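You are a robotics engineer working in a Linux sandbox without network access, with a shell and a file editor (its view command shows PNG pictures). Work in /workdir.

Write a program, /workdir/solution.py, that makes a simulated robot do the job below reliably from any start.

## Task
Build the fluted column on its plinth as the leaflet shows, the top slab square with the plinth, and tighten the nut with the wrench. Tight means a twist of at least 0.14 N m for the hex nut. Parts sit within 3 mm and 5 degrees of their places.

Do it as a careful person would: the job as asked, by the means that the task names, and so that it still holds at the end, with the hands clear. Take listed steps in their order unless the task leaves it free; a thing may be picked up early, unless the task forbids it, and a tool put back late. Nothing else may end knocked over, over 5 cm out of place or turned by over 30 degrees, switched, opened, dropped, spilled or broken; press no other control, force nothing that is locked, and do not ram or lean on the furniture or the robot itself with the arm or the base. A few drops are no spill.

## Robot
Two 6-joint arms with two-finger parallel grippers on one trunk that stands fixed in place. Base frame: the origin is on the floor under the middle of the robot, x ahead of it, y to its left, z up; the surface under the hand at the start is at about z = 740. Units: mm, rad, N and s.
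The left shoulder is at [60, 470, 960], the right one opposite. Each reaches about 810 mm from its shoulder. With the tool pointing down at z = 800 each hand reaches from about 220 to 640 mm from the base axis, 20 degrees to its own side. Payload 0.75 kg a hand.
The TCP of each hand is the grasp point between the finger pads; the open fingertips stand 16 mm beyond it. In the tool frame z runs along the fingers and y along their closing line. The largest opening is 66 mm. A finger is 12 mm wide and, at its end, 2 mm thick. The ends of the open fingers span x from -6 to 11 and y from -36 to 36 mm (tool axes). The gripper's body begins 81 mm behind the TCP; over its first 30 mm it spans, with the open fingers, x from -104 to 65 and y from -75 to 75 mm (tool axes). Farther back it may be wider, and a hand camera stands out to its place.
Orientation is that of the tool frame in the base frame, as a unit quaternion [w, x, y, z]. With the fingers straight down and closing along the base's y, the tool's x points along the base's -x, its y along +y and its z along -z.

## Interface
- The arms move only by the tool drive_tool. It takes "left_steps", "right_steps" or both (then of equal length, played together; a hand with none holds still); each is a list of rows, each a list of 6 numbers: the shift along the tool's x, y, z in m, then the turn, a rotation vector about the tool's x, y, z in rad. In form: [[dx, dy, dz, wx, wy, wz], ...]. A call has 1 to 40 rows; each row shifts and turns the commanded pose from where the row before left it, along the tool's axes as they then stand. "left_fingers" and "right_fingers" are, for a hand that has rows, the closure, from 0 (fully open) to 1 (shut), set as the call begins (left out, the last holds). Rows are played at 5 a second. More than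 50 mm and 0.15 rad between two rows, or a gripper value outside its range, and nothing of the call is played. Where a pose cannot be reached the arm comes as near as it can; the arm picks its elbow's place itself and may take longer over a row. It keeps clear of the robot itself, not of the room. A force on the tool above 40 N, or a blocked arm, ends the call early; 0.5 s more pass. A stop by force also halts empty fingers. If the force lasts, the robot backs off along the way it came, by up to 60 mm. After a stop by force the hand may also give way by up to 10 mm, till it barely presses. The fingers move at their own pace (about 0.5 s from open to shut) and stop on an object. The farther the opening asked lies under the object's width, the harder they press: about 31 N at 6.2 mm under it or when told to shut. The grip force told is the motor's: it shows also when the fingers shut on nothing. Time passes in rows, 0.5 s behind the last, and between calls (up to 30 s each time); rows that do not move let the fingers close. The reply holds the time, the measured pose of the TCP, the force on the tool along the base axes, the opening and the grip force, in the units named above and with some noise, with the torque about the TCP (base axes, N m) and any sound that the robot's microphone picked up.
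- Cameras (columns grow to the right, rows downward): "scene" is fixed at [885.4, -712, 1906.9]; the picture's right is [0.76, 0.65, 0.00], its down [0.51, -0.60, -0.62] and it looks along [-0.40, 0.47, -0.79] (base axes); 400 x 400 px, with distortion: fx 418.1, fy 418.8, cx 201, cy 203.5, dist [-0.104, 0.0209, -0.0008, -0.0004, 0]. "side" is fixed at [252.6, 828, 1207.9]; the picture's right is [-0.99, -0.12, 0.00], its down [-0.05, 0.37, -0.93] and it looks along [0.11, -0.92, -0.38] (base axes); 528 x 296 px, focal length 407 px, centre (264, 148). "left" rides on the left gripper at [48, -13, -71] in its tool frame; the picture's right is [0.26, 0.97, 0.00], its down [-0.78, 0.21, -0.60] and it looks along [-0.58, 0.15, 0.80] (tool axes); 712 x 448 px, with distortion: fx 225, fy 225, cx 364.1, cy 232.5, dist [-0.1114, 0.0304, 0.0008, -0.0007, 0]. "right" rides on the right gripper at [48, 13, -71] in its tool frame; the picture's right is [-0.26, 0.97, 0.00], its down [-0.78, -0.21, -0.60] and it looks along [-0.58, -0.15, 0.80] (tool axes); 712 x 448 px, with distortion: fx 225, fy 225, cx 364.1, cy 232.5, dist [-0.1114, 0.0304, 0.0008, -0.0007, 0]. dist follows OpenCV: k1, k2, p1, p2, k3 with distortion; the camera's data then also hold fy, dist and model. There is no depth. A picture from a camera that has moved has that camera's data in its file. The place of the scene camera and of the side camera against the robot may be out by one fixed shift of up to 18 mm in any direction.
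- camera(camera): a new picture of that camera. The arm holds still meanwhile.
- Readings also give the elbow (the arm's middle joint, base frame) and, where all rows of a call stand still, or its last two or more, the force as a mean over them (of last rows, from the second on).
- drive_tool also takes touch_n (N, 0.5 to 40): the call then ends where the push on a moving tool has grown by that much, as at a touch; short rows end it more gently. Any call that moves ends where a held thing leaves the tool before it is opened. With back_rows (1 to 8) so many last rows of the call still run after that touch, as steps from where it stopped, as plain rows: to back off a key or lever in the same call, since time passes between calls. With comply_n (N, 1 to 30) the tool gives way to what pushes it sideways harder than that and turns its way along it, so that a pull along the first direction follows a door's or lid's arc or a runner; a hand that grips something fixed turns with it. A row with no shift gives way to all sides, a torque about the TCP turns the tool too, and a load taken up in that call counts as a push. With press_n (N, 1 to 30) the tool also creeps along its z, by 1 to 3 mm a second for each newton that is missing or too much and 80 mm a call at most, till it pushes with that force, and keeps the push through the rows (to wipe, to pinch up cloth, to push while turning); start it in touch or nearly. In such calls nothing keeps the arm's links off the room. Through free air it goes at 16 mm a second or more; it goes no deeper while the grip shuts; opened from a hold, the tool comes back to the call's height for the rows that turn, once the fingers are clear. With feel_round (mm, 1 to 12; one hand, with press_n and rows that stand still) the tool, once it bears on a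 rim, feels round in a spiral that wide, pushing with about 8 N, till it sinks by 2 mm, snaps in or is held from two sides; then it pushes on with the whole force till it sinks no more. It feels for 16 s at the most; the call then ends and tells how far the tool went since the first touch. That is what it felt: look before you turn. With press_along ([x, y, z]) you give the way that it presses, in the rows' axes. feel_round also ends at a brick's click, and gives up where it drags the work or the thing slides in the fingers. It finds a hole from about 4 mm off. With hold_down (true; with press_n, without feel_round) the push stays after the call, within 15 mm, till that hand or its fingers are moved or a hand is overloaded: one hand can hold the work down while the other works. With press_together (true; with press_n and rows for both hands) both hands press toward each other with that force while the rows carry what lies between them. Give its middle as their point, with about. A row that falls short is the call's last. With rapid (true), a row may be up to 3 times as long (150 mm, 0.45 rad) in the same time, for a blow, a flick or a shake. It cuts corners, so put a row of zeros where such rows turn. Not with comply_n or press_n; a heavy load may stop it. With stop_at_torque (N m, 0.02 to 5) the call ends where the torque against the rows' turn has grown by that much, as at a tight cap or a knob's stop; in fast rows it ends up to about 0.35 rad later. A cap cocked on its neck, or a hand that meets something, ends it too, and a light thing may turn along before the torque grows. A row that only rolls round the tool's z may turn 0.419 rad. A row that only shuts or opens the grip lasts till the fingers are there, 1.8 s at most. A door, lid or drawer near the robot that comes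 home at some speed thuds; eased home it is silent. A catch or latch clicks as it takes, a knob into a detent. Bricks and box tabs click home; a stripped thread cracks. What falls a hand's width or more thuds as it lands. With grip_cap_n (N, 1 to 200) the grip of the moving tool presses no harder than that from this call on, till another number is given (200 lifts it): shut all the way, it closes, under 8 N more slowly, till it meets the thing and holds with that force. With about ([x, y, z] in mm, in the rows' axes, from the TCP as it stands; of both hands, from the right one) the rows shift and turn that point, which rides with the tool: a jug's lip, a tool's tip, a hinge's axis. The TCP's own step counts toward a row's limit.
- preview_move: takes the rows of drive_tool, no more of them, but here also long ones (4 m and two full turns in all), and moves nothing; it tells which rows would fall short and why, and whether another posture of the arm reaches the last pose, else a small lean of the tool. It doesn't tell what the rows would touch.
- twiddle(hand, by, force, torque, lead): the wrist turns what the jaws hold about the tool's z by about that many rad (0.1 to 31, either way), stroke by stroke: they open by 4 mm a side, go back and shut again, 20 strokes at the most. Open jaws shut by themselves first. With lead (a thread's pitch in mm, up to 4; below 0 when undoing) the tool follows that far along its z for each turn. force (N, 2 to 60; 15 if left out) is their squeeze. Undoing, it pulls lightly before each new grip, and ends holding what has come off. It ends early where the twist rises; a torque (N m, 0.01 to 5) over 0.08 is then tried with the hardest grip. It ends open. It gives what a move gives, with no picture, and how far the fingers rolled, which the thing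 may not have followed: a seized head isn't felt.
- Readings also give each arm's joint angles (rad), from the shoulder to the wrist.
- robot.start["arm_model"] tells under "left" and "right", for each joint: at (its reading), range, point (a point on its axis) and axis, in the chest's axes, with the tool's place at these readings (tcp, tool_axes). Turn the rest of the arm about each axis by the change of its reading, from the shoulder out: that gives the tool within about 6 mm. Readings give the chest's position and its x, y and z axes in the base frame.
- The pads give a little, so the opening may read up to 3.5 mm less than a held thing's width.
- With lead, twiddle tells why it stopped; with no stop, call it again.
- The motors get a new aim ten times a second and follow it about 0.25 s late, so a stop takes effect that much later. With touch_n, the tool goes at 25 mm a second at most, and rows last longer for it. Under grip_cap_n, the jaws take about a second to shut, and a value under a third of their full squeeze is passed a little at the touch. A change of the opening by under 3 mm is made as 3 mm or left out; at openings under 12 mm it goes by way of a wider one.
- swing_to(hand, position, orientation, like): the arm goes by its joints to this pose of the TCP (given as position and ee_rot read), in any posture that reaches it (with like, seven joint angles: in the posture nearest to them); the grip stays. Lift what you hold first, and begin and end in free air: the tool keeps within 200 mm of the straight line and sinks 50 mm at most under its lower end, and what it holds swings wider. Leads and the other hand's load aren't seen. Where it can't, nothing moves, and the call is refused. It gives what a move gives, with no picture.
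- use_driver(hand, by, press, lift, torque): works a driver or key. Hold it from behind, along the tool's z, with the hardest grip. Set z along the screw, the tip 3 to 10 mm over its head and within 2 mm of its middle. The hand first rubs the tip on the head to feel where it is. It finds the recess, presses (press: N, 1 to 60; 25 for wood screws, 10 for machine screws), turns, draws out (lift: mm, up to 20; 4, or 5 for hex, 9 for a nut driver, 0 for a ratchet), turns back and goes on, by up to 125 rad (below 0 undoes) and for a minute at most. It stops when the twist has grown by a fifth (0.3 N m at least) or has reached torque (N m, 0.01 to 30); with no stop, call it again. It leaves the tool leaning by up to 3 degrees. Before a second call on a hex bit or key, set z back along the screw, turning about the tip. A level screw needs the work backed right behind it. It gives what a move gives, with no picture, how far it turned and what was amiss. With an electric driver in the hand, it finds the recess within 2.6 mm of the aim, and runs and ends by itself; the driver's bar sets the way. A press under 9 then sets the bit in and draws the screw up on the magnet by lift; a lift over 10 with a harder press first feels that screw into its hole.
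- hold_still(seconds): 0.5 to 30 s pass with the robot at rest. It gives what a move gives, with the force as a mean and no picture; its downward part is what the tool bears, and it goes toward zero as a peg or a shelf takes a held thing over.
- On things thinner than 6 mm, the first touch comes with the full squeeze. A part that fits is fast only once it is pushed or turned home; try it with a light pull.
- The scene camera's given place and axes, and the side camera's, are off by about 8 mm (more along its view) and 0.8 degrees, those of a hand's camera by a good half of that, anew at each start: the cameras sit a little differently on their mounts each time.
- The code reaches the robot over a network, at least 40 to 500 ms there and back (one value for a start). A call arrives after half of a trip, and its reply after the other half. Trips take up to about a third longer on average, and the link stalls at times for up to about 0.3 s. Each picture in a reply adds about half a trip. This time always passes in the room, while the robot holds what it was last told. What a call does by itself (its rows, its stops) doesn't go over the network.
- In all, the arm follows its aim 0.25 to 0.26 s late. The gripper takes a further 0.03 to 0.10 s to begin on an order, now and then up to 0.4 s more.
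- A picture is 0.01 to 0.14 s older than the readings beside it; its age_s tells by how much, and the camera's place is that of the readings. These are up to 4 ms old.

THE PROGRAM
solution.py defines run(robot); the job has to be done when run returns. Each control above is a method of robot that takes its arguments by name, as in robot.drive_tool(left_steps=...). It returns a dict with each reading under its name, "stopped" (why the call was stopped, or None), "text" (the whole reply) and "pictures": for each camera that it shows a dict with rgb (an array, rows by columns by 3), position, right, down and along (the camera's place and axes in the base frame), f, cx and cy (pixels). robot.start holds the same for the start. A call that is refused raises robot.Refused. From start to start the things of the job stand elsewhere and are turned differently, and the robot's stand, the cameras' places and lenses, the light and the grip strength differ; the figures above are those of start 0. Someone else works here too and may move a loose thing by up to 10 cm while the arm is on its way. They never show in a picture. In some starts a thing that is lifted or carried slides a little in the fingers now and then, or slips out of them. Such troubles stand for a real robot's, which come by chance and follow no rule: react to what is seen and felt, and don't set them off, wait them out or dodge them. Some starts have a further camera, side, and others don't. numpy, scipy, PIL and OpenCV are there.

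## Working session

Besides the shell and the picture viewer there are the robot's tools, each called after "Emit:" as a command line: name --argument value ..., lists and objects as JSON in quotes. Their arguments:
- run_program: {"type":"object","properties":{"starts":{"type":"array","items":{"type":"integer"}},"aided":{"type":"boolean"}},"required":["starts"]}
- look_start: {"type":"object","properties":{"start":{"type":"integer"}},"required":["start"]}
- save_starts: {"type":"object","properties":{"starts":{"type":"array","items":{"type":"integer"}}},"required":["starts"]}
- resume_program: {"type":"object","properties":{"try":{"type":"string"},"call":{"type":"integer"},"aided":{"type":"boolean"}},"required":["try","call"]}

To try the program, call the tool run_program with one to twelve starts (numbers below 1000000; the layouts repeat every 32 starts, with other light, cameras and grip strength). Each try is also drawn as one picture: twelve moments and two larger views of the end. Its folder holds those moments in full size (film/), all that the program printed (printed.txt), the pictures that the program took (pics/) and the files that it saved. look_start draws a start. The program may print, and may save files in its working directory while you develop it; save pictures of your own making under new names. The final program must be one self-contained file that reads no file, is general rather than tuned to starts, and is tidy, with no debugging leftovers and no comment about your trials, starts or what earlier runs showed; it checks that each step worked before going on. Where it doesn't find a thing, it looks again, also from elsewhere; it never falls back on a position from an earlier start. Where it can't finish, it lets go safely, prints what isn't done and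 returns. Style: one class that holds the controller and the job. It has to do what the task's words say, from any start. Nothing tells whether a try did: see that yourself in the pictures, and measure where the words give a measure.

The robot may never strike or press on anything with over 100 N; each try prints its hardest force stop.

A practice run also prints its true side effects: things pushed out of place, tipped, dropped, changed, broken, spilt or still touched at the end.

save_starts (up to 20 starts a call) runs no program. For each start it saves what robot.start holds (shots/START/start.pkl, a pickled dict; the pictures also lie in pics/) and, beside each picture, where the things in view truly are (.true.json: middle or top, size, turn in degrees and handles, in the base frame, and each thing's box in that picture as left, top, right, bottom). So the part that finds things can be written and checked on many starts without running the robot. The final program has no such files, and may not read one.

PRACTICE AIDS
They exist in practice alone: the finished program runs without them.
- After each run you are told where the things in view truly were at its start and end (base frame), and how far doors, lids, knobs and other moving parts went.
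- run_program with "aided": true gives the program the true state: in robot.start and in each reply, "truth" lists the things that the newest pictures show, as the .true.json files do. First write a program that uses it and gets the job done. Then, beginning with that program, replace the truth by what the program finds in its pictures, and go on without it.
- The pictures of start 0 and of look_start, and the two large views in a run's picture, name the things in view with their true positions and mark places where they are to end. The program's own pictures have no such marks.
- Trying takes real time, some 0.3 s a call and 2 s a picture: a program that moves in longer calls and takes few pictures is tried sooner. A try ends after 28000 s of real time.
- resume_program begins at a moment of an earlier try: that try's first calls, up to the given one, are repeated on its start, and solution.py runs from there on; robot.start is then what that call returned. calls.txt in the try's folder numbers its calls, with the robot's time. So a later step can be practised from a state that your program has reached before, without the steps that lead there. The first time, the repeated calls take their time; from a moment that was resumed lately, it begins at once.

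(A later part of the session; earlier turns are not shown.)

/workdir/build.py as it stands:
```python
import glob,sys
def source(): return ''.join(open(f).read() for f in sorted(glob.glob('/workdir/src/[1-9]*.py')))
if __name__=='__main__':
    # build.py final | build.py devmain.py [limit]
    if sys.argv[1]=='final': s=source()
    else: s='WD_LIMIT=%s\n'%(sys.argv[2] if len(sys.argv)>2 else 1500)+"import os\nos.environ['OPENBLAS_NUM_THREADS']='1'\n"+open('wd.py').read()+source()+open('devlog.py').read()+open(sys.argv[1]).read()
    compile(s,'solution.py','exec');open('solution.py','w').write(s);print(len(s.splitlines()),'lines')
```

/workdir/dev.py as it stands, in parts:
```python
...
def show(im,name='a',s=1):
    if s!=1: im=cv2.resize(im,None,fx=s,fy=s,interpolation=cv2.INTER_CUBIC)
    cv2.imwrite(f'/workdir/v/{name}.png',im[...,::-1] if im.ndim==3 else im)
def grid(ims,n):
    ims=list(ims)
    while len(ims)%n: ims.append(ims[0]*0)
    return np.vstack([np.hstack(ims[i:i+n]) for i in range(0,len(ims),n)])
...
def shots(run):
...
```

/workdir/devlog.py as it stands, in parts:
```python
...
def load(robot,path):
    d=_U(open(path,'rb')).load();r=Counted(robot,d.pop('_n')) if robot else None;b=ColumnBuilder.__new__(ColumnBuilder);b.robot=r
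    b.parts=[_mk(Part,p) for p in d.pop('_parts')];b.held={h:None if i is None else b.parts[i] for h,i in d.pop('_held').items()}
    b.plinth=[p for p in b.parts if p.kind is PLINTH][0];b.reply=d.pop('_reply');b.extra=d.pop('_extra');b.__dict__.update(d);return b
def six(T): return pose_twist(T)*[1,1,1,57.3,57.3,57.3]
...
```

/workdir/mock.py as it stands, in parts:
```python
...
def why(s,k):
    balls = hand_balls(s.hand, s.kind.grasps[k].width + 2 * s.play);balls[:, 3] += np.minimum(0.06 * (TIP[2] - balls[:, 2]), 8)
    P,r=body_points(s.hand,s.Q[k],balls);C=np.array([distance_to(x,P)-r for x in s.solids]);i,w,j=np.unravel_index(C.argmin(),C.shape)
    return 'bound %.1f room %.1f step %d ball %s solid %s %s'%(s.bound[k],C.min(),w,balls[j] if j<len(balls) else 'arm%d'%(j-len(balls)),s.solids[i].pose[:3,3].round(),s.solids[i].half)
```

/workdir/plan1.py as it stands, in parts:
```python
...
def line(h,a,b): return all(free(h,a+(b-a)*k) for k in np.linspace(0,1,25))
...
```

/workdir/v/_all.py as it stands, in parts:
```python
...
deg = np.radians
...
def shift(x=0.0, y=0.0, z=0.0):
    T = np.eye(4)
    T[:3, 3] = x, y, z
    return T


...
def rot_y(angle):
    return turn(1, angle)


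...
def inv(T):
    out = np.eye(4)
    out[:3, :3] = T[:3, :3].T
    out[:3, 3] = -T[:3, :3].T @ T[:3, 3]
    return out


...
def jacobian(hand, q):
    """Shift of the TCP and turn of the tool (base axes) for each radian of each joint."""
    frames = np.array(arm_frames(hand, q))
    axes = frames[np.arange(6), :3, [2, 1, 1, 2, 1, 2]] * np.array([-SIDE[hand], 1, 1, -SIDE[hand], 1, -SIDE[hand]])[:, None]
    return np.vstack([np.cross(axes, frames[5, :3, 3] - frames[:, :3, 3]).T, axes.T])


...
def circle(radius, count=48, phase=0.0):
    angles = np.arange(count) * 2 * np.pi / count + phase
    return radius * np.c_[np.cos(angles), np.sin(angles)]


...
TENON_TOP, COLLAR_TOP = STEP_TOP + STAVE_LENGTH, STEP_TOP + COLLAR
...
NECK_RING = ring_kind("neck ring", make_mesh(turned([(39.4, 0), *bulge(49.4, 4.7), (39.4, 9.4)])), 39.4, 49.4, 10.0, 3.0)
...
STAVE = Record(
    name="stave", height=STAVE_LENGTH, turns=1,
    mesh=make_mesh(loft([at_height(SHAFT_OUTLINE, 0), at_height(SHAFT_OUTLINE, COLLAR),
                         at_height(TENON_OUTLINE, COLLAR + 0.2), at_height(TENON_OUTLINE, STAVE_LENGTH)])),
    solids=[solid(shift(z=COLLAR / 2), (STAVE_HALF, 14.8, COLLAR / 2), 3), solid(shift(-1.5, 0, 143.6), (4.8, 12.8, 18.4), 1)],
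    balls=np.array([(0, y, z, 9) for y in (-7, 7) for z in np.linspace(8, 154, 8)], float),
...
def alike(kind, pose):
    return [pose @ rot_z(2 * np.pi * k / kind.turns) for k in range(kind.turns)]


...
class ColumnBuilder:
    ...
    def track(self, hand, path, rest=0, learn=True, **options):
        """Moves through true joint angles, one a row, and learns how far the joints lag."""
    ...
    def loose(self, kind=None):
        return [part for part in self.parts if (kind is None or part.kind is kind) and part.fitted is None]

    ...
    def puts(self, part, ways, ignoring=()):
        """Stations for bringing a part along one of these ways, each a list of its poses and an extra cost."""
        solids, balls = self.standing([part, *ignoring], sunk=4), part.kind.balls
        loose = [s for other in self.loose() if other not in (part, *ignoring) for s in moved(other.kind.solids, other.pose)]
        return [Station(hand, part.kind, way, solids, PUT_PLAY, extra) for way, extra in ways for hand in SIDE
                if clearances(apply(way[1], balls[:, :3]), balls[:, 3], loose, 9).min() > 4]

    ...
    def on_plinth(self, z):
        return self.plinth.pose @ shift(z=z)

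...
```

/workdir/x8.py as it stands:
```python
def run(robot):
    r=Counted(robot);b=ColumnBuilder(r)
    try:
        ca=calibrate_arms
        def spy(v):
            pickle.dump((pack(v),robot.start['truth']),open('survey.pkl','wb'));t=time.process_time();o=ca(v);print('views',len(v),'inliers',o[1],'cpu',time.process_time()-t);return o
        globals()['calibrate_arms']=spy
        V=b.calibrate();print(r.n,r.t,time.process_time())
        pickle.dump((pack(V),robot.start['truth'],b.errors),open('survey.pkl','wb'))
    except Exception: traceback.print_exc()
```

View /workdir/v/a.png

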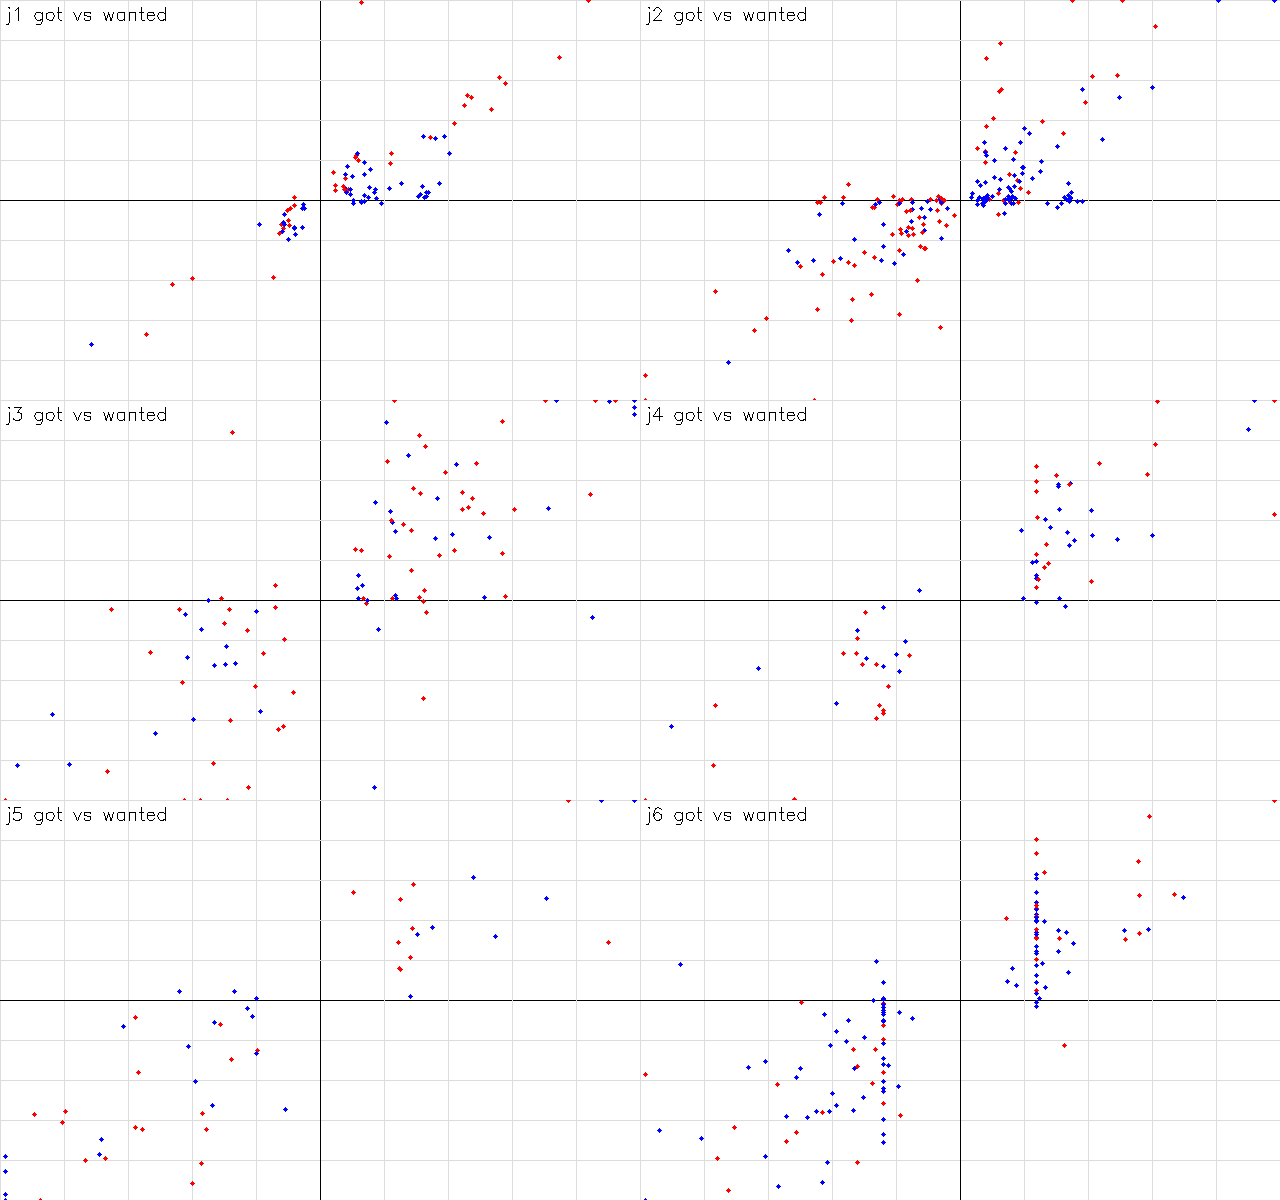

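```bash
cd /workdir; cat > t30.py <<'E'
from dev import *
np.set_printoptions(precision=2,suppress=True,linewidth=200,sign=' ',floatmode='fixed')
def seq(n,a,b):
    for r in pickle.load(open(f'runs/011_start{n}/track.pkl','rb')):
        if a<=r['n']<=b and len(r['commands']):
            c=r['commands'][-1];d=np.degrees
            print(r['n'],'%2d'%len(r['commands']),'dt%.1f'%(r['t']-r['t0']),' | '.join('%5.2f %5.2f %5.2f'%(d(c-r['c0'])[j],d(r['q']-r['q0'])[j],d(r['q']-c)[j]) for j in (0,1,2,4)))
print('per joint 1,2,3,5: dc dq e');seq(4,14,60);print();seq(52,83,93);print();seq(52,208,224)
E
python3 t30.py
```

```text
per joint 1,2,3,5: dc dq e
14  1 dt1.0  0.14  0.01 -0.57 |  0.10  0.02 -0.07 |  0.00 -0.04  0.62 |  0.00  0.02  0.12
15  1 dt1.0  0.15  0.07 -0.65 |  0.16  0.09 -0.14 |  0.00 -0.22  0.40 |  0.00  0.15  0.27
16  1 dt0.9  0.17  0.05 -0.78 |  0.16 -0.02 -0.33 |  0.00  0.05  0.45 |  0.00 -0.09  0.18
17  1 dt1.0  0.12 -0.01 -0.91 |  0.14  0.01 -0.45 |  0.00 -0.01  0.44 |  0.00  0.01  0.19
18  1 dt1.0  0.14  0.08 -0.97 |  0.13  0.08 -0.50 |  0.00 -0.27  0.17 |  0.00  0.22  0.41
19  1 dt0.9  0.16  0.02 -1.11 |  0.16  0.02 -0.64 |  0.00 -0.02  0.15 |  0.00 -0.01  0.40
20  1 dt1.0  0.22  0.07 -1.25 |  0.05  0.01 -0.68 |  0.00 -0.12  0.04 |  0.00  0.10  0.50
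21  1 dt1.0  0.11  0.16 -1.21 |  0.15 -0.02 -0.85 |  0.00 -0.12 -0.08 |  0.00 -0.01  0.49
22  1 dt0.9  0.16 -0.01 -1.38 |  0.12  0.00 -0.97 |  0.00  0.04 -0.04 |  0.00 -0.09  0.40
23  1 dt1.0  0.00 -0.01 -1.39 |  0.16  0.01 -1.12 |  0.00 -0.04 -0.08 |  0.85  0.20 -0.26
25  5 dt1.6  0.00  0.83 -0.11 | -6.10 -2.29  2.84 |  0.37  0.38 -0.23 |  2.46  2.32 -0.13
27 14 dt3.9 -0.81 -0.72 -0.02 |  3.83  1.42  0.43 | -42.74 -41.63  0.89 | 12.95 13.01 -0.06
28  1 dt1.2  1.47  1.23 -0.26 | -4.19 -1.10  3.53 |  4.23  2.61 -0.73 | -3.31 -2.54  0.71
31 25 dt6.3 15.97 15.43 -0.30 | 66.13 65.29  0.26 | -33.20 -32.34  0.93 | -39.50 -39.47  0.34
33  4 dt1.8 -3.42 -3.16  0.07 | -1.41 -1.21  3.52 |  4.07  3.78 -0.93 | -2.36 -2.08  0.98
34  1 dt1.0  0.00 -0.08 -0.01 |  0.00 -0.30  3.22 | -1.86 -0.79  0.14 |  0.00 -0.49  0.49
35  1 dt1.1  0.00  0.09  0.08 |  4.25  0.78 -0.25 |  0.00  0.82  0.96 |  1.71  0.36 -0.86
36  1 dt1.2  0.00 -0.08 -0.00 | -4.27 -1.36  2.67 |  0.00  0.08  1.05 |  0.00  0.56 -0.30
37  1 dt1.0  0.00 -0.00 -0.00 |  0.00  0.03  2.70 |  3.50  2.59  0.14 | -3.23 -2.75  0.19
38  1 dt0.9  0.00 -0.01 -0.02 |  3.15  0.68  0.22 | -1.52 -1.41  0.25 |  1.78  1.41 -0.18
39  1 dt1.0  0.00 -0.00 -0.02 |  0.00  0.30  0.52 | -1.07 -0.72  0.61 |  0.73  0.77 -0.15
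40  1 dt1.0  0.00 -0.02 -0.04 | -2.58 -0.06  3.04 | -0.43 -0.09  0.94 |  0.00  0.15  0.00
41  1 dt0.9  0.00 -0.01 -0.05 |  0.00 -0.11  2.93 | -0.51 -0.84  0.62 |  0.00  0.06  0.07
42  1 dt1.0  0.00  0.01 -0.04 |  2.96  0.24  0.21 |  1.05  0.31 -0.12 |  0.00  0.12  0.18
43  1 dt1.0  0.00 -0.01 -0.04 | -2.87 -0.13  2.95 | -1.08 -1.17 -0.22 |  0.00  0.57  0.75
45  5 dt2.0  0.79  0.77 -0.07 | -0.28 -0.17  3.06 |  1.69  1.44 -0.46 | -1.01 -1.27  0.48
47  5 dt2.1 -0.82 -0.68  0.07 |  0.00 -0.04  3.01 |  0.19 -0.06 -0.71 | -0.18  0.27  0.93
49  2 dt1.4  0.00 -0.01  0.05 |  0.00 -0.05  2.96 |  0.19  0.02 -0.87 | -0.18 -0.11  1.00
51  4 dt1.9  0.00 -0.06 -0.01 |  0.00 -0.03  2.93 |  0.18  0.48 -0.57 | -0.18 -0.32  0.85
53  6 dt2.2  6.80  6.21 -0.60 | -5.18 -5.35  2.75 |  9.51  9.84 -0.24 | -11.06 -11.59  0.32
55  6 dt2.3  5.99  5.80 -0.79 |  7.92  5.29  0.13 | -9.71 -8.99  0.48 | 11.65 11.24 -0.08
58  2 dt1.3  0.00  0.03 -0.19 | -2.57 -0.09  2.90 | -1.93 -2.13  0.24 |  2.34  2.34  0.01

83  1 dt0.9  0.00 -0.01  0.05 |  2.78  0.42  0.29 |  0.00 -0.06  1.07 |  0.00 -0.06  0.04
84  5 dt1.8 -1.14 -1.15  0.03 |  1.47  1.38  0.19 |  0.00 -0.06  1.02 | -1.69 -1.74  0.00
85  1 dt1.0  0.00  0.01  0.04 |  0.07  0.02  0.14 |  0.00  0.01  1.03 |  0.00 -0.20 -0.20
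86  1 dt1.0  0.00 -0.02  0.02 | -2.70 -0.02  2.81 |  0.85  0.01  0.20 |  0.00  0.24  0.04
87  1 dt1.0  0.00  0.01  0.03 |  2.72  0.32  0.42 |  0.00  0.37  0.57 |  0.00  0.04  0.08
88  1 dt1.0  0.00 -0.01  0.02 | -2.61 -0.19  2.84 | -1.01 -1.02  0.56 |  0.00  0.10  0.18
89  1 dt0.9  0.00 -0.01  0.01 |  0.00 -0.24  2.61 |  0.75  0.28  0.09 |  0.00 -0.05  0.13
90  1 dt1.0  0.00  0.03  0.04 |  2.50 -0.01  0.10 |  0.20  1.11  1.00 |  0.00 -0.37 -0.25
91  1 dt1.0  0.00  0.01  0.05 |  0.00  0.03  0.13 | -0.13  0.01  1.13 |  0.00  0.04 -0.21
92  1 dt1.0  0.00 -0.01  0.04 |  0.00  0.01  0.14 | -0.32 -0.00  1.45 |  0.00 -0.04 -0.25
93  1 dt1.0  0.00 -0.02  0.01 |  0.00  0.04  0.18 | -0.28 -0.41  1.32 |  0.00  0.05 -0.20

209  6 dt2.3 -1.72 -1.55 -0.05 |  5.30  5.43  0.39 | -7.38 -7.50  1.09 |  2.82  2.74  0.02
210  1 dt1.0  0.35  0.24 -0.16 | -3.06 -0.80  2.66 |  0.00 -0.26  0.82 |  0.00  0.10  0.12
211  1 dt0.9  0.14  0.03 -0.27 |  3.03  1.09  0.71 |  0.00 -0.45  0.37 |  0.00  0.07  0.19
212  2 dt1.2 -0.78 -0.49  0.03 |  1.10  1.27  0.88 | -2.61 -2.73  0.24 |  1.24  1.38  0.33
213  1 dt1.0  0.00 -0.07 -0.04 |  0.00  0.01  0.89 |  0.80  0.86  0.31 |  0.00 -0.26  0.07
214  1 dt1.0  0.00 -0.04 -0.08 | -2.25 -0.03  3.11 |  0.00 -0.23  0.08 |  0.00  0.70  0.77
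215  1 dt1.0  0.00 -0.01 -0.09 |  2.54  0.07  0.64 | -1.23 -1.07  0.24 |  0.00 -0.12  0.65
216  1 dt1.0  0.00 -0.01 -0.10 |  0.13  0.32  0.83 |  0.34 -0.18 -0.28 |  0.00 -0.02  0.64
217  1 dt0.9  0.00 -0.01 -0.11 | -2.41 -0.18  3.06 |  0.41  0.85  0.15 |  0.00 -0.44  0.20
218  1 dt1.0  0.00  0.02 -0.09 | -0.29 -0.29  3.06 |  0.38  0.49  0.26 |  0.00 -0.14  0.06
219  7 dt2.2  0.27  0.20 -0.16 |  2.73  0.37  0.71 |  2.52  2.20 -0.06 | -2.72 -2.14  0.64
220  1 dt1.0  0.00  0.02 -0.14 |  0.19 -0.02  0.50 |  0.00  0.08  0.02 |  0.00 -0.21  0.43
221  1 dt1.0  0.00  0.01 -0.13 |  0.00  0.28  0.78 |  0.30  0.01 -0.27 |  0.00 -0.05  0.38
222  1 dt0.9  0.00 -0.02 -0.15 | -2.61 -0.36  3.03 |  0.37  0.63 -0.01 |  0.00  0.05  0.43
223  1 dt1.0  0.00 -0.00 -0.15 |  0.00 -0.07  2.96 | -0.49  0.09  0.58 |  0.00 -0.18  0.25
```

```bash
cd /workdir; cat > t31.py <<'E'
from dev import *
R=[]
for n in (52,38,0,45):
    for r in pickle.load(open(f'runs/011_start{n}/track.pkl','rb')):
        r['start']=n
        if r['ok'] and r['aim'] is not None and len(r['commands']): R.append(r)
W,H=640,400;ims=[]
def plot(x,y,c,xr,yr,title,gx=.25,gy=.25):
    im=np.full((H,W,3),255,np.uint8);X=lambda v:int((v-xr[0])/(xr[1]-xr[0])*W);Y=lambda v:int(H-(v-yr[0])/(yr[1]-yr[0])*H)
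    for g in np.arange(-40,41): cv2.line(im,(0,Y(g*gy)),(W,Y(g*gy)),(0,0,0) if g==0 else (220,220,220),1);cv2.line(im,(X(g*gx),0),(X(g*gx),H),(0,0,0) if g==0 else (220,220,220),1)
    for a,b,k in zip(x,y,c): cv2.circle(im,(X(np.clip(a,xr[0]+.02,xr[1]-.02)),Y(np.clip(b,*yr))),2,k,-1)
    cv2.putText(im,title,(5,20),0,.6,(0,0,0),1);return im
for j in range(6):
    x=[];y=[];c=[]
    for r in R:
        dq=np.degrees(r['q']-r['q0'])[j]
        if abs(dq)<.15: continue
        C=np.vstack([r['c0'],r['commands']])[:,j];d=np.diff(C);d=d[d!=0]
        x.append(r['q'][2]);y.append(np.degrees(r['q'][j]-C[-1]));c.append((0,160,0) if not len(d) else (255,0,0) if d[-1]>0 else (0,0,255))
    ims.append(plot(x,y,c,(0.25,2.5),(-.5,3.5) if j==1 else (-1.5,1.5),'j%d e vs q3 (red up, blue down, green none)'%(j+1)))
show(grid(ims,2))
E
python3 t31.py
```

```text
(no output)
```

View /workdir/v/a.png

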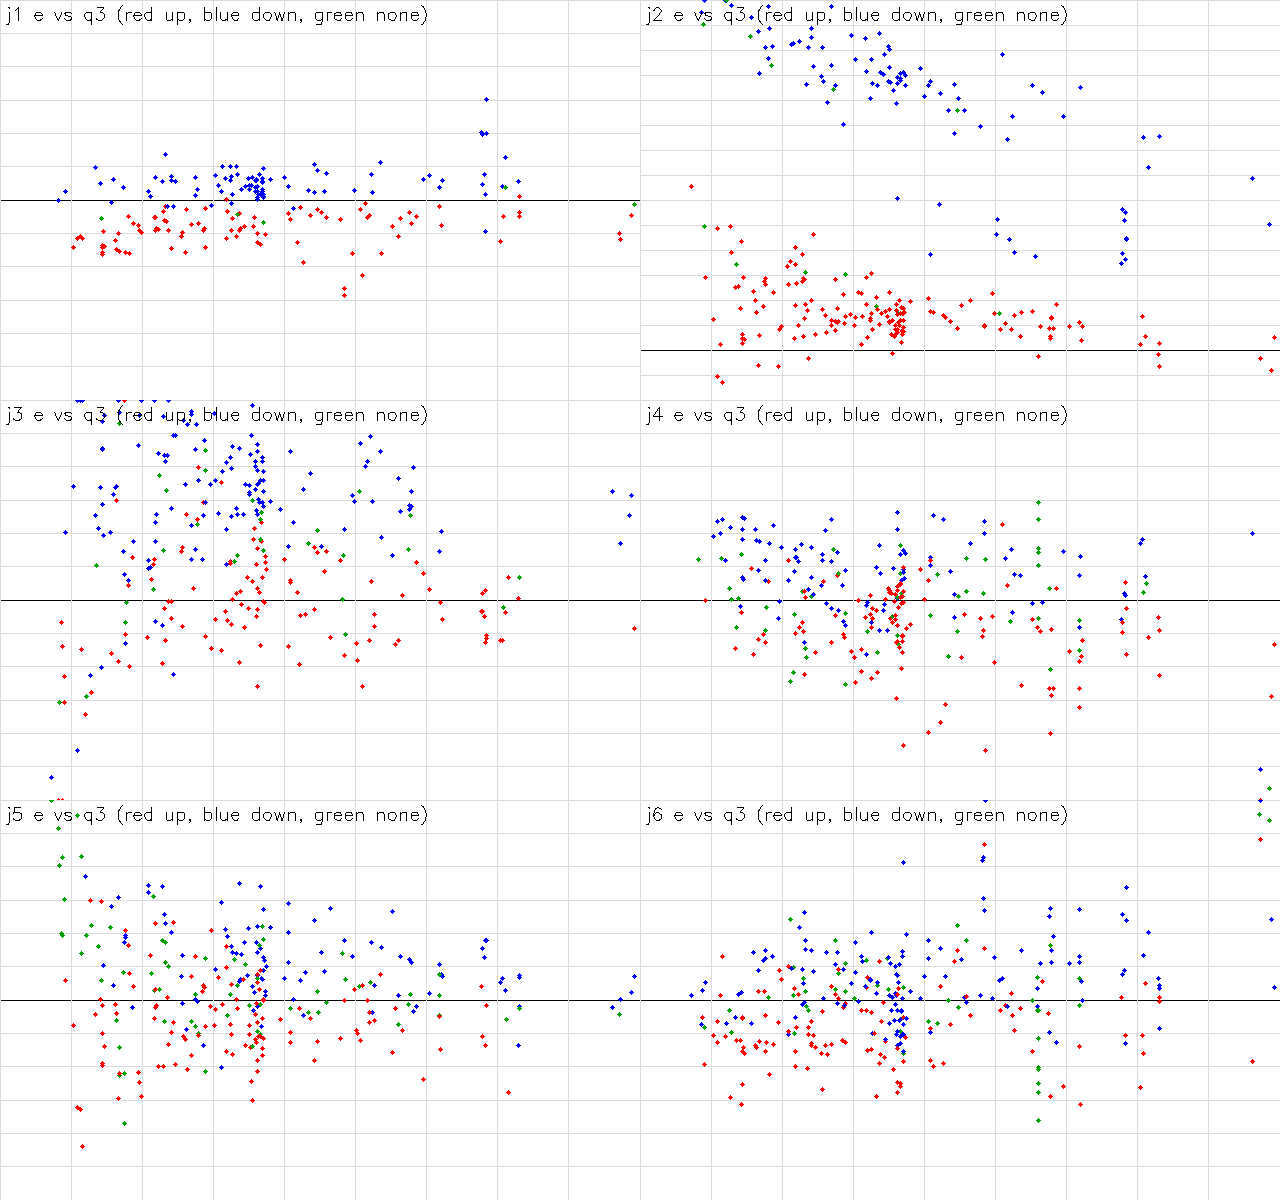

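```bash
cd /workdir; cat >> dev.py <<'E'
def plot(x,y,c,xr,yr,title,gx=.25,gy=.25,W=560,H=330):
    im=np.full((H,W,3),255,np.uint8);X=lambda v:int((v-xr[0])/(xr[1]-xr[0])*W);Y=lambda v:int(H-(v-yr[0])/(yr[1]-yr[0])*H)
    for g in np.arange(-40,41): cv2.line(im,(0,Y(g*gy)),(W,Y(g*gy)),(0,0,0) if g==0 else (220,220,220),1);cv2.line(im,(X(g*gx),0),(X(g*gx),H),(0,0,0) if g==0 else (220,220,220),1)
    for a,b,k in zip(x,y,c): cv2.circle(im,(X(np.clip(a,*xr)),Y(np.clip(b,*yr))),2,k,-1)
    cv2.putText(im,title,(5,20),0,.6,(0,0,0),1);return im
E
cat > t32.py <<'E'
from dev import *
R=[]
for n in (52,38,0,45):
    for r in pickle.load(open(f'runs/011_start{n}/track.pkl','rb')):
        r['start']=n
        if r['ok']: R.append(r)
S=np.array([np.degrees(r['q']-r['q0']) for r in R if not len(r['commands']) and not r['held'] and r['start']!=38]);print('still',len(S),S.std(0),np.abs(S).max(0))
R=[r for r in R if len(r['commands'])]
ims=[]
for r in R:
    J=jacobian(r['hand'],r['q']);r['tau']=J[:3].T@np.array(r['F'])/1000+J[3:].T@np.array(r['M'])
for j in range(6):
    x=[np.degrees(r['q']-r['commands'][-1])[j] for r in R];y=[r['tau'][j] for r in R];c=[(255,0,0) if r['q'][2]<.7 else (0,0,255) for r in R]
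    m=[1.5,10,5,.4,1,.3][j];ims.append(plot(x,y,c,(-.5,3.5) if j==1 else (-1.5,1.5),(-m,m),'j%d tau(+-%.1f) vs e'%(j+1,m),.25,m/5))
show(grid(ims,2))
E
python3 t32.py
```

```text
still 22 [0.08 0.12 0.2  0.3  0.22 0.29] [0.33 0.38 0.73 1.26 0.72 1.15]
```

View /workdir/v/a.png

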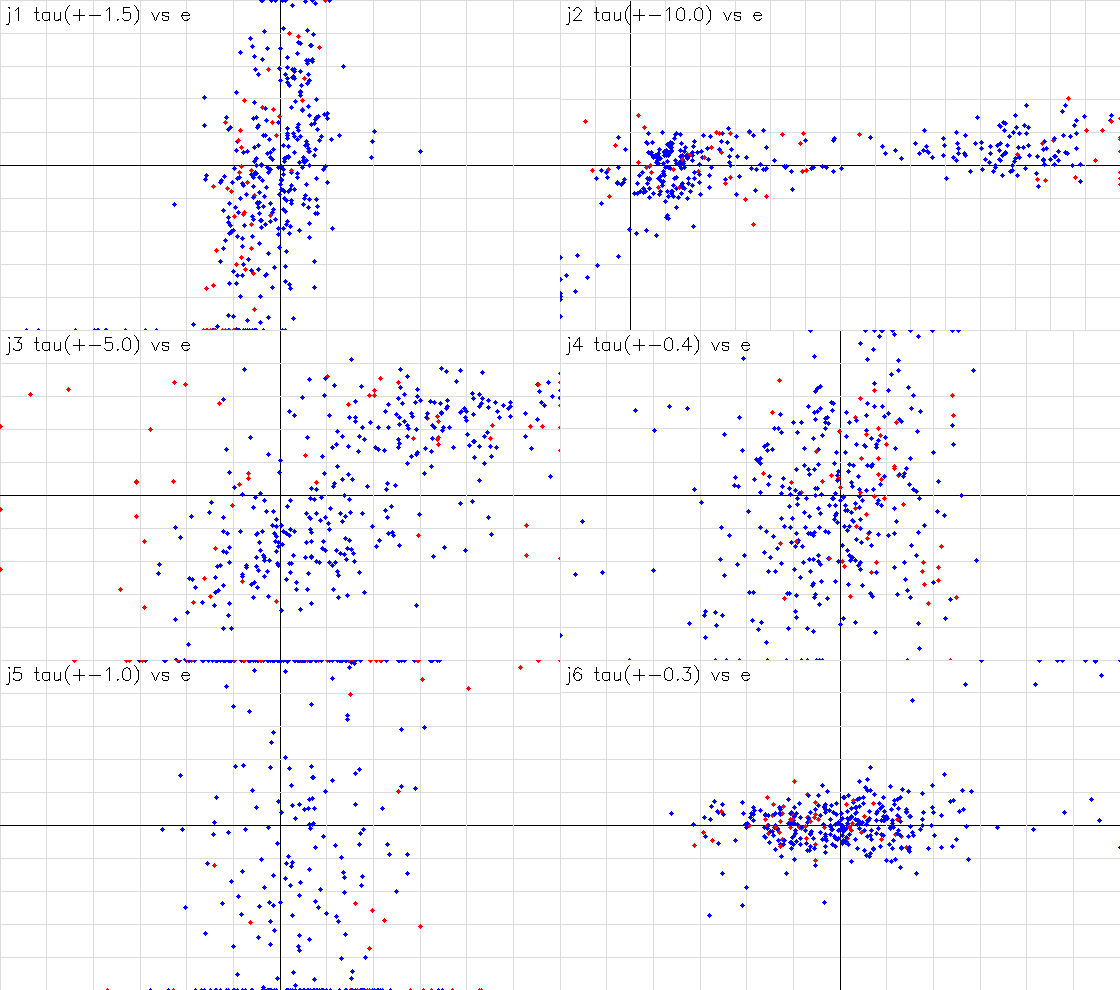

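```bash
cd /workdir; cat > t33.py <<'E'
from dev import *
np.set_printoptions(precision=2,suppress=True,linewidth=200,sign=' ',floatmode='fixed')
for n in (52,38):
    L={};k=0
    for r in pickle.load(open(f'runs/011_start{n}/track.pkl','rb')):
        p=L.get(r['hand'])
        if p and not len(r['commands']) and r['opt'].get(r['hand']+'_fingers',1)<.99 and k<22:
            k+=1;print(n,r['n'],'prev n%2d rest%d dt%5.1f'%(len(p['commands']),p['rest'],r['t0']-p['t']),r['held'],'between',np.degrees(r['q0']-p['q']),'still',np.degrees(r['q']-r['q0']))
        L[r['hand']]=r
E
python3 t33.py | head -34; ls runs/006_start0 | head -20; grep -n "friction\|still\|tag" x7.py x8.py | head
```

```text
52 6 prev n 7 rest0 dt  5.2 None between [ 0.03 -0.08  0.15 -0.05  0.14  0.02] still [-0.11 -0.38  0.28  0.04 -0.22 -0.11]
52 28 prev n 1 rest1 dt  0.0 base ring between [ 0.00  0.00  0.00  0.00  0.00  0.00] still [-0.01  0.18 -0.06 -0.95  0.05  1.08]
52 31 prev n 8 rest2 dt  0.0 None between [ 0.00  0.00  0.00  0.00  0.00  0.00] still [-0.01 -0.03  0.04 -0.02  0.03  0.01]
52 51 prev n 1 rest1 dt  0.0 stave between [ 0.00  0.00  0.00  0.00  0.00  0.00] still [ 0.08  0.01 -0.14  0.02  0.10  0.55]
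52 54 prev n 8 rest2 dt  0.0 None between [ 0.00  0.00  0.00  0.00  0.00  0.00] still [ 0.00 -0.04 -0.08  0.01  0.01  0.05]
52 74 prev n 1 rest1 dt  0.0 stave between [ 0.00  0.00  0.00  0.00  0.00  0.00] still [ 0.00 -0.24  0.05  0.04 -0.02 -0.01]
52 77 prev n 8 rest2 dt  0.0 None between [ 0.00  0.00  0.00  0.00  0.00  0.00] still [-0.03 -0.32 -0.04  0.04 -0.09 -0.02]
52 109 prev n 8 rest1 dt  0.0 stave between [ 0.00  0.00  0.00  0.00  0.00  0.00] still [ 0.05  0.00  0.16 -0.30 -0.28  0.08]
52 114 prev n12 rest0 dt155.5 None between [-0.19 -0.71  0.42 -0.00 -0.14 -0.54] still [ 0.02  0.03 -0.01  0.01 -0.04  0.01]
52 137 prev n 7 rest1 dt  0.0 stave between [ 0.00  0.00  0.00  0.00  0.00  0.00] still [ 0.04  0.03 -0.05  0.57  0.15 -0.70]
52 142 prev n19 rest0 dt 42.4 None between [-0.11 -0.43  0.29  0.23  0.35 -0.05] still [ 0.02 -0.02 -0.00 -0.05  0.13 -0.06]
52 158 prev n 1 rest1 dt  0.0 stave between [ 0.00  0.00  0.00  0.00  0.00  0.00] still [-0.01 -0.05 -0.00 -0.18  0.12  0.02]
52 163 prev n19 rest0 dt 30.9 None between [-0.09 -0.39  0.40 -0.02  0.26  0.02] still [-0.33 -0.03  0.02  0.44 -0.03 -0.18]
52 190 prev n 1 rest1 dt  0.0 stave between [ 0.00  0.00  0.00  0.00  0.00  0.00] still [-0.01 -0.01  0.32  0.00 -0.42 -0.06]
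52 193 prev n 8 rest2 dt  0.0 None between [ 0.00  0.00  0.00  0.00  0.00  0.00] still [-0.03 -0.02  0.41  0.15 -0.10 -0.00]
52 224 prev n 1 rest1 dt  0.0 stave between [ 0.00  0.00  0.00  0.00  0.00  0.00] still [-0.03 -0.03 -0.11  0.19  0.16 -0.00]
52 227 prev n 8 rest2 dt  0.0 None between [ 0.00  0.00  0.00  0.00  0.00  0.00] still [-0.03 -0.04 -0.01 -0.00  0.02  0.01]
52 261 prev n 1 rest1 dt  0.0 stave between [ 0.00  0.00  0.00  0.00  0.00  0.00] still [-0.01 -0.00 -0.19  0.06  0.07  0.05]
38 6 prev n 7 rest0 dt  5.3 None between [-0.05 -0.16  0.20  0.04  0.07 -0.03] still [ 0.00 -0.04  0.02  0.01  0.17  0.00]
38 52 prev n 6 rest2 dt  0.0 nut between [ 0.00  0.00  0.00  0.00  0.00  0.00] still [ 0.00  0.02 -0.42 -0.01  0.38 -0.09]
38 55 prev n 2 rest2 dt  0.0 None between [ 0.00  0.00  0.00  0.00  0.00  0.00] still [ 0.02 -0.00 -0.01 -0.00 -0.00  0.01]
38 63 prev n11 rest1 dt  0.0 None between [ 0.00  0.00  0.00  0.00  0.00  0.00] still [-0.03  0.00 -0.03  0.13  0.04 -0.04]
38 70 prev n11 rest1 dt  0.0 None between [ 0.00  0.00  0.00  0.00  0.00  0.00] still [ 0.01  0.03 -0.04  0.01  0.05 -0.00]
38 76 prev n11 rest1 dt  0.0 None between [ 0.00  0.00  0.00  0.00  0.00  0.00] still [-0.02  0.01 -0.04  0.10  0.10 -0.05]
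38 83 prev n11 rest1 dt  0.0 None between [ 0.00  0.00  0.00  0.00  0.00  0.00] still [-0.00  0.01 -0.04  0.10  0.03  0.05]
38 89 prev n11 rest1 dt  0.0 None between [ 0.00  0.00  0.00  0.00  0.00  0.00] still [-0.00  0.01 -0.09  0.14  0.26 -0.26]
38 94 prev n11 rest1 dt  0.0 None between [ 0.00  0.00  0.00  0.00  0.00  0.00] still [-0.00  0.00 -0.05  0.10  0.19 -0.11]
38 99 prev n11 rest1 dt  0.0 None between [ 0.00  0.00  0.00  0.00  0.00  0.00] still [ 0.00  0.01 -0.06  0.08  0.18 -0.15]
38 104 prev n11 rest1 dt  0.0 None between [ 0.00  0.00  0.00  0.00  0.00  0.00] still [-0.02  0.02 -0.11  0.23  0.17 -0.16]
38 110 prev n11 rest1 dt  0.0 None between [ 0.00  0.00  0.00  0.00  0.00  0.00] still [ 0.01 -0.01 -0.11  0.14  0.20 -0.24]
38 117 prev n11 rest1 dt  0.0 None between [ 0.00  0.00  0.00  0.00  0.00  0.00] still [-0.03 -0.00 -0.10  0.25  0.20 -0.17]
38 125 prev n11 rest1 dt  0.0 None between [ 0.00  0.00  0.00  0.00  0.00  0.00] still [ 0.00  0.02 -0.20  0.19  0.25 -0.28]
38 130 prev n11 rest1 dt  0.0 None between [ 0.00  0.00  0.00  0.00  0.00  0.00] still [-0.02  0.01 -0.10  0.25  0.21 -0.19]
38 138 prev n11 rest1 dt  0.0 None between [ 0.00  0.00  0.00  0.00  0.00  0.00] still [ 0.04  0.34 -0.69 -0.18  0.63 -0.10]
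calls.txt
film
film.png
log.pkl
pics
printed.txt
solution.py
x7.py:10:    def pic(h,tag):
x7.py:11:        o=robot.camera(camera=h);v=View(h,o['pictures'][h],b.read_joints(h),b.width(h));v.tool,v.pose=v.calibrated(b.errors[h]);v.tag=tag;v.other=b.tool(OTHER[h]);v.owidth=b.width(OTHER[h]);out.append(v.__dict__)
x7.py:12:        print(tag,'tool diff',pose_twist(inv(b.tool(h))@v.tool)*[1,1,1,57,57,57])
x7.py:20:        def views(h,tag,target,dist,n,tilt=(0,75)):
x7.py:32:                t=b.reply['t'];e=b.settle(h,T);print('  settle %.1f s %.2f'%(b.reply['t']-t,e));pic(h,tag)
```

```bash
cd /workdir; cat > t34.py <<'E'
exec(open('mock.py').read())
b=load(None,'runs/011_start52/ck_263.pkl')
for p in b.parts:
    if p.kind is STAVE: print(six(inv(p.fitted)@p.pose).round(1))
kind=NECK_RING;part, depth = b.loose(kind)[0], min(kind.level - 0.7, 5)
ways = [([top @ shift(z=32), top @ shift(z=9), top @ shift(-1.8, 0, 1.0) @ rot_y(-deg(5)),
                  top @ shift(0, 0, -1.8) @ rot_y(-deg(5)), top @ shift(1.2, 0, -depth - 2) @ rot_y(-deg(3))], 0)
                for top in alike(kind, b.on_plinth(TENON_TOP))]
for s in b.puts(part,ways)[1::6]:
    ks=np.nonzero(np.isfinite(s.bound))[0]
    if len(ks): print(s.hand,why(s,ks[len(ks)//2]))
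V=shots('011_start52');print([(v.n,v.hand) for v in V][-6:])
show(grid([cv2.resize(v.rgb[60:400,150:580],None,fx=1.6,fy=1.6,interpolation=cv2.INTER_CUBIC) for v in (V[-1],V[-4])],2))
E
python3 t34.py
```

```text
[ 0.4 -0.3  1.5 -0.2  0.3  0.8]
[ 0.6  0.2  1.2 -0.1  0.1  0.2]
[ 0.5 -0.3  0.7  0.2  0.1 -1.1]
[-0.6 -1.2  1.1  0.6  0.3 -0.2]
[ 0.2  0.3  1.3 -0.  -0.1 -0.4]
[-0.1  0.1  1.1 -0.   0.   0.6]
[ 0.8  0.5  0.7 -0.3 -0.5 -0.6]
[-0.6 -0.4  0.8  0.3  0.2 -0.6]
right bound 0.9 room -0.4 step 4 ball [-1.26 -8.56 14.    0.95] solid [ 501. -111.  910.] [ 4.8 12.8 18.4]
right bound 0.9 room -0.0 step 4 ball [-1.26  8.56 14.    0.95] solid [468. -76. 910.] [ 4.8 12.8 18.4]
right bound 0.3 room -0.7 step 4 ball [ 6.57 -8.56 14.    0.95] solid [443. -86. 910.] [ 4.8 12.8 18.4]
right bound 0.5 room -0.4 step 4 ball [ 6.57 -8.56 14.    0.95] solid [ 441. -133.  910.] [ 4.8 12.8 18.4]
right bound 0.5 room -0.7 step 4 ball [-1.26 -8.56 14.    0.95] solid [ 467. -145.  910.] [ 4.8 12.8 18.4]
right bound 2.5 room -0.6 step 4 ball [-1.26 -8.56 14.    0.95] solid [ 492. -135.  910.] [ 4.8 12.8 18.4]
[(196, 'left'), (208, 'left'), (226, 'left'), (230, 'left'), (241, 'left'), (263, 'left')]
```

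View /workdir/v/a.png

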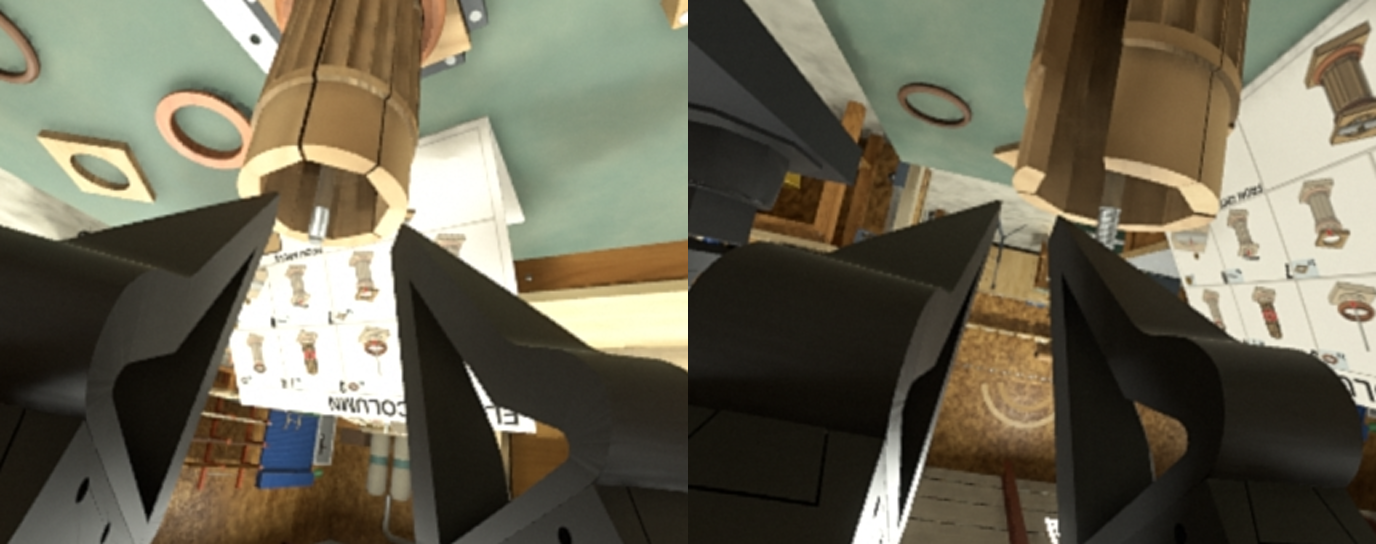

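```bash
cd /workdir; cat > t35.py <<'E'
from dev import *
R=[]
for n in (52,38,0,45):
    for r in pickle.load(open(f'runs/011_start{n}/track.pkl','rb')):
        r['start']=n
        if r['ok'] and r['aim'] is not None and len(r['commands']) and r['rest']: R.append(r)
for j in range(6):
  for up in (0,1):
    X=[];y=[];key=[];long=[]
    for r in R:
        dq=np.degrees(r['q']-r['q0'])[j];C=np.vstack([r['c0'],r['commands']])[:,j];d=np.diff(C);d=d[d!=0];q=r['q']
        if abs(dq)<.12 or not len(d) or (d[-1]>0)!=up or (len(C)<4 and (dq>0)!=up): continue
        lever = 0.42 * np.sin(q[1] + 0.196) + 0.3 * np.sin(q[1] + q[2])
        X.append([1,lever if j<2 else np.sin(q[1]+q[2]) if j==2 else 0]);y.append(np.degrees(q[j]-C[-1]));key.append((r['start'],r['hand'],r['n']));long.append(len(C)>4)
    X=np.array(X);y=np.array(y);w=np.ones(len(y));long=np.array(long)
    for it in range(5):
        c=np.linalg.lstsq(X*w[:,None],y*w,rcond=None)[0];res=y-X@c;w=1/np.sqrt(1+(res/.4)**2)
    res=np.clip(res,-.8,.8)
    P=np.array([(res[i],res[i+1]) for i in range(len(y)-1) if key[i][:2]==key[i+1][:2] and key[i+1][2]-key[i][2]<4])
    P2=np.array([(res[i],res[i+1]) for i in range(len(y)-1) if key[i][:2]==key[i+1][:2] and key[i+1][2]-key[i][2]>=4])
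    print('j%d %s n%d'%(j+1,'up  ' if up else 'down',len(y)),c,'sd %.2f long mean %.2f sd %.2f short sd %.2f'%(res.std(),res[long].mean(),res[long].std(),res[~long].std()),'corr near %.2f far %.2f'%(np.corrcoef(P.T)[0,1],np.corrcoef(P2.T)[0,1]),
      {k:round(float(np.mean([x for x,kk in zip(res,key) if kk[:2]==k])),2) for k in sorted({k[:2] for k in key}) if k[0] in(52,38)}.values())
E
python3 t35.py
```

```text
j1 down n85 [ 0.34 -0.38] sd 0.08 long mean 0.00 sd 0.09 short sd 0.06 corr near 0.37 far 0.04 dict_values([0.07, -0.02, -0.02, 0.01])
j1 up   n96 [ 0.01 -0.38] sd 0.13 long mean -0.01 sd 0.12 short sd 0.14 corr near 0.77 far 0.59 dict_values([0.09, -0.04, -0.03, 0.09])
j2 down n66 [-0.13  4.83] sd 0.21 long mean 0.01 sd 0.25 short sd 0.18 corr near 0.43 far 0.54 dict_values([0.26, -0.01, 0.08, -0.15])
j2 up   n167 [-0.48  1.37] sd 0.25 long mean -0.02 sd 0.24 short sd 0.25 corr near 0.46 far 0.64 dict_values([0.11, -0.07, 0.23, -0.04])
j3 down n133 [0.03 0.86] sd 0.38 long mean 0.03 sd 0.37 short sd 0.39 corr near 0.38 far 0.24 dict_values([-0.15, 0.05, -0.29, 0.21])
j3 up   n95 [-0.44  0.48] sd 0.36 long mean 0.01 sd 0.36 short sd 0.36 corr near 0.42 far 0.42 dict_values([-0.02, 0.01, -0.16, 0.19])
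j4 down n91 [0.27 0.  ] sd 0.25 long mean -0.00 sd 0.25 short sd 0.25 corr near 0.43 far 0.33 dict_values([-0.31, 0.04, -0.08, -0.06])
j4 up   n112 [-0.21  0.  ] sd 0.31 long mean -0.04 sd 0.31 short sd 0.31 corr near 0.48 far 0.00 dict_values([0.05, 0.04, -0.03, -0.18])
j5 down n97 [0.26 0.  ] sd 0.29 long mean -0.01 sd 0.31 short sd 0.25 corr near 0.39 far 0.19 dict_values([0.19, 0.02, 0.15, -0.08])
j5 up   n98 [-0.16  0.  ] sd 0.33 long mean -0.01 sd 0.33 short sd 0.31 corr near 0.22 far 0.44 dict_values([0.18, -0.09, 0.39, -0.06])
j6 down n132 [0.14 0.  ] sd 0.30 long mean 0.01 sd 0.28 short sd 0.33 corr near 0.41 far 0.14 dict_values([0.03, -0.09, 0.09, 0.05])
j6 up   n111 [-0.22  0.  ] sd 0.27 long mean 0.02 sd 0.26 short sd 0.29 corr near 0.25 far 0.20 dict_values([0.06, -0.03, -0.08, 0.15])
```

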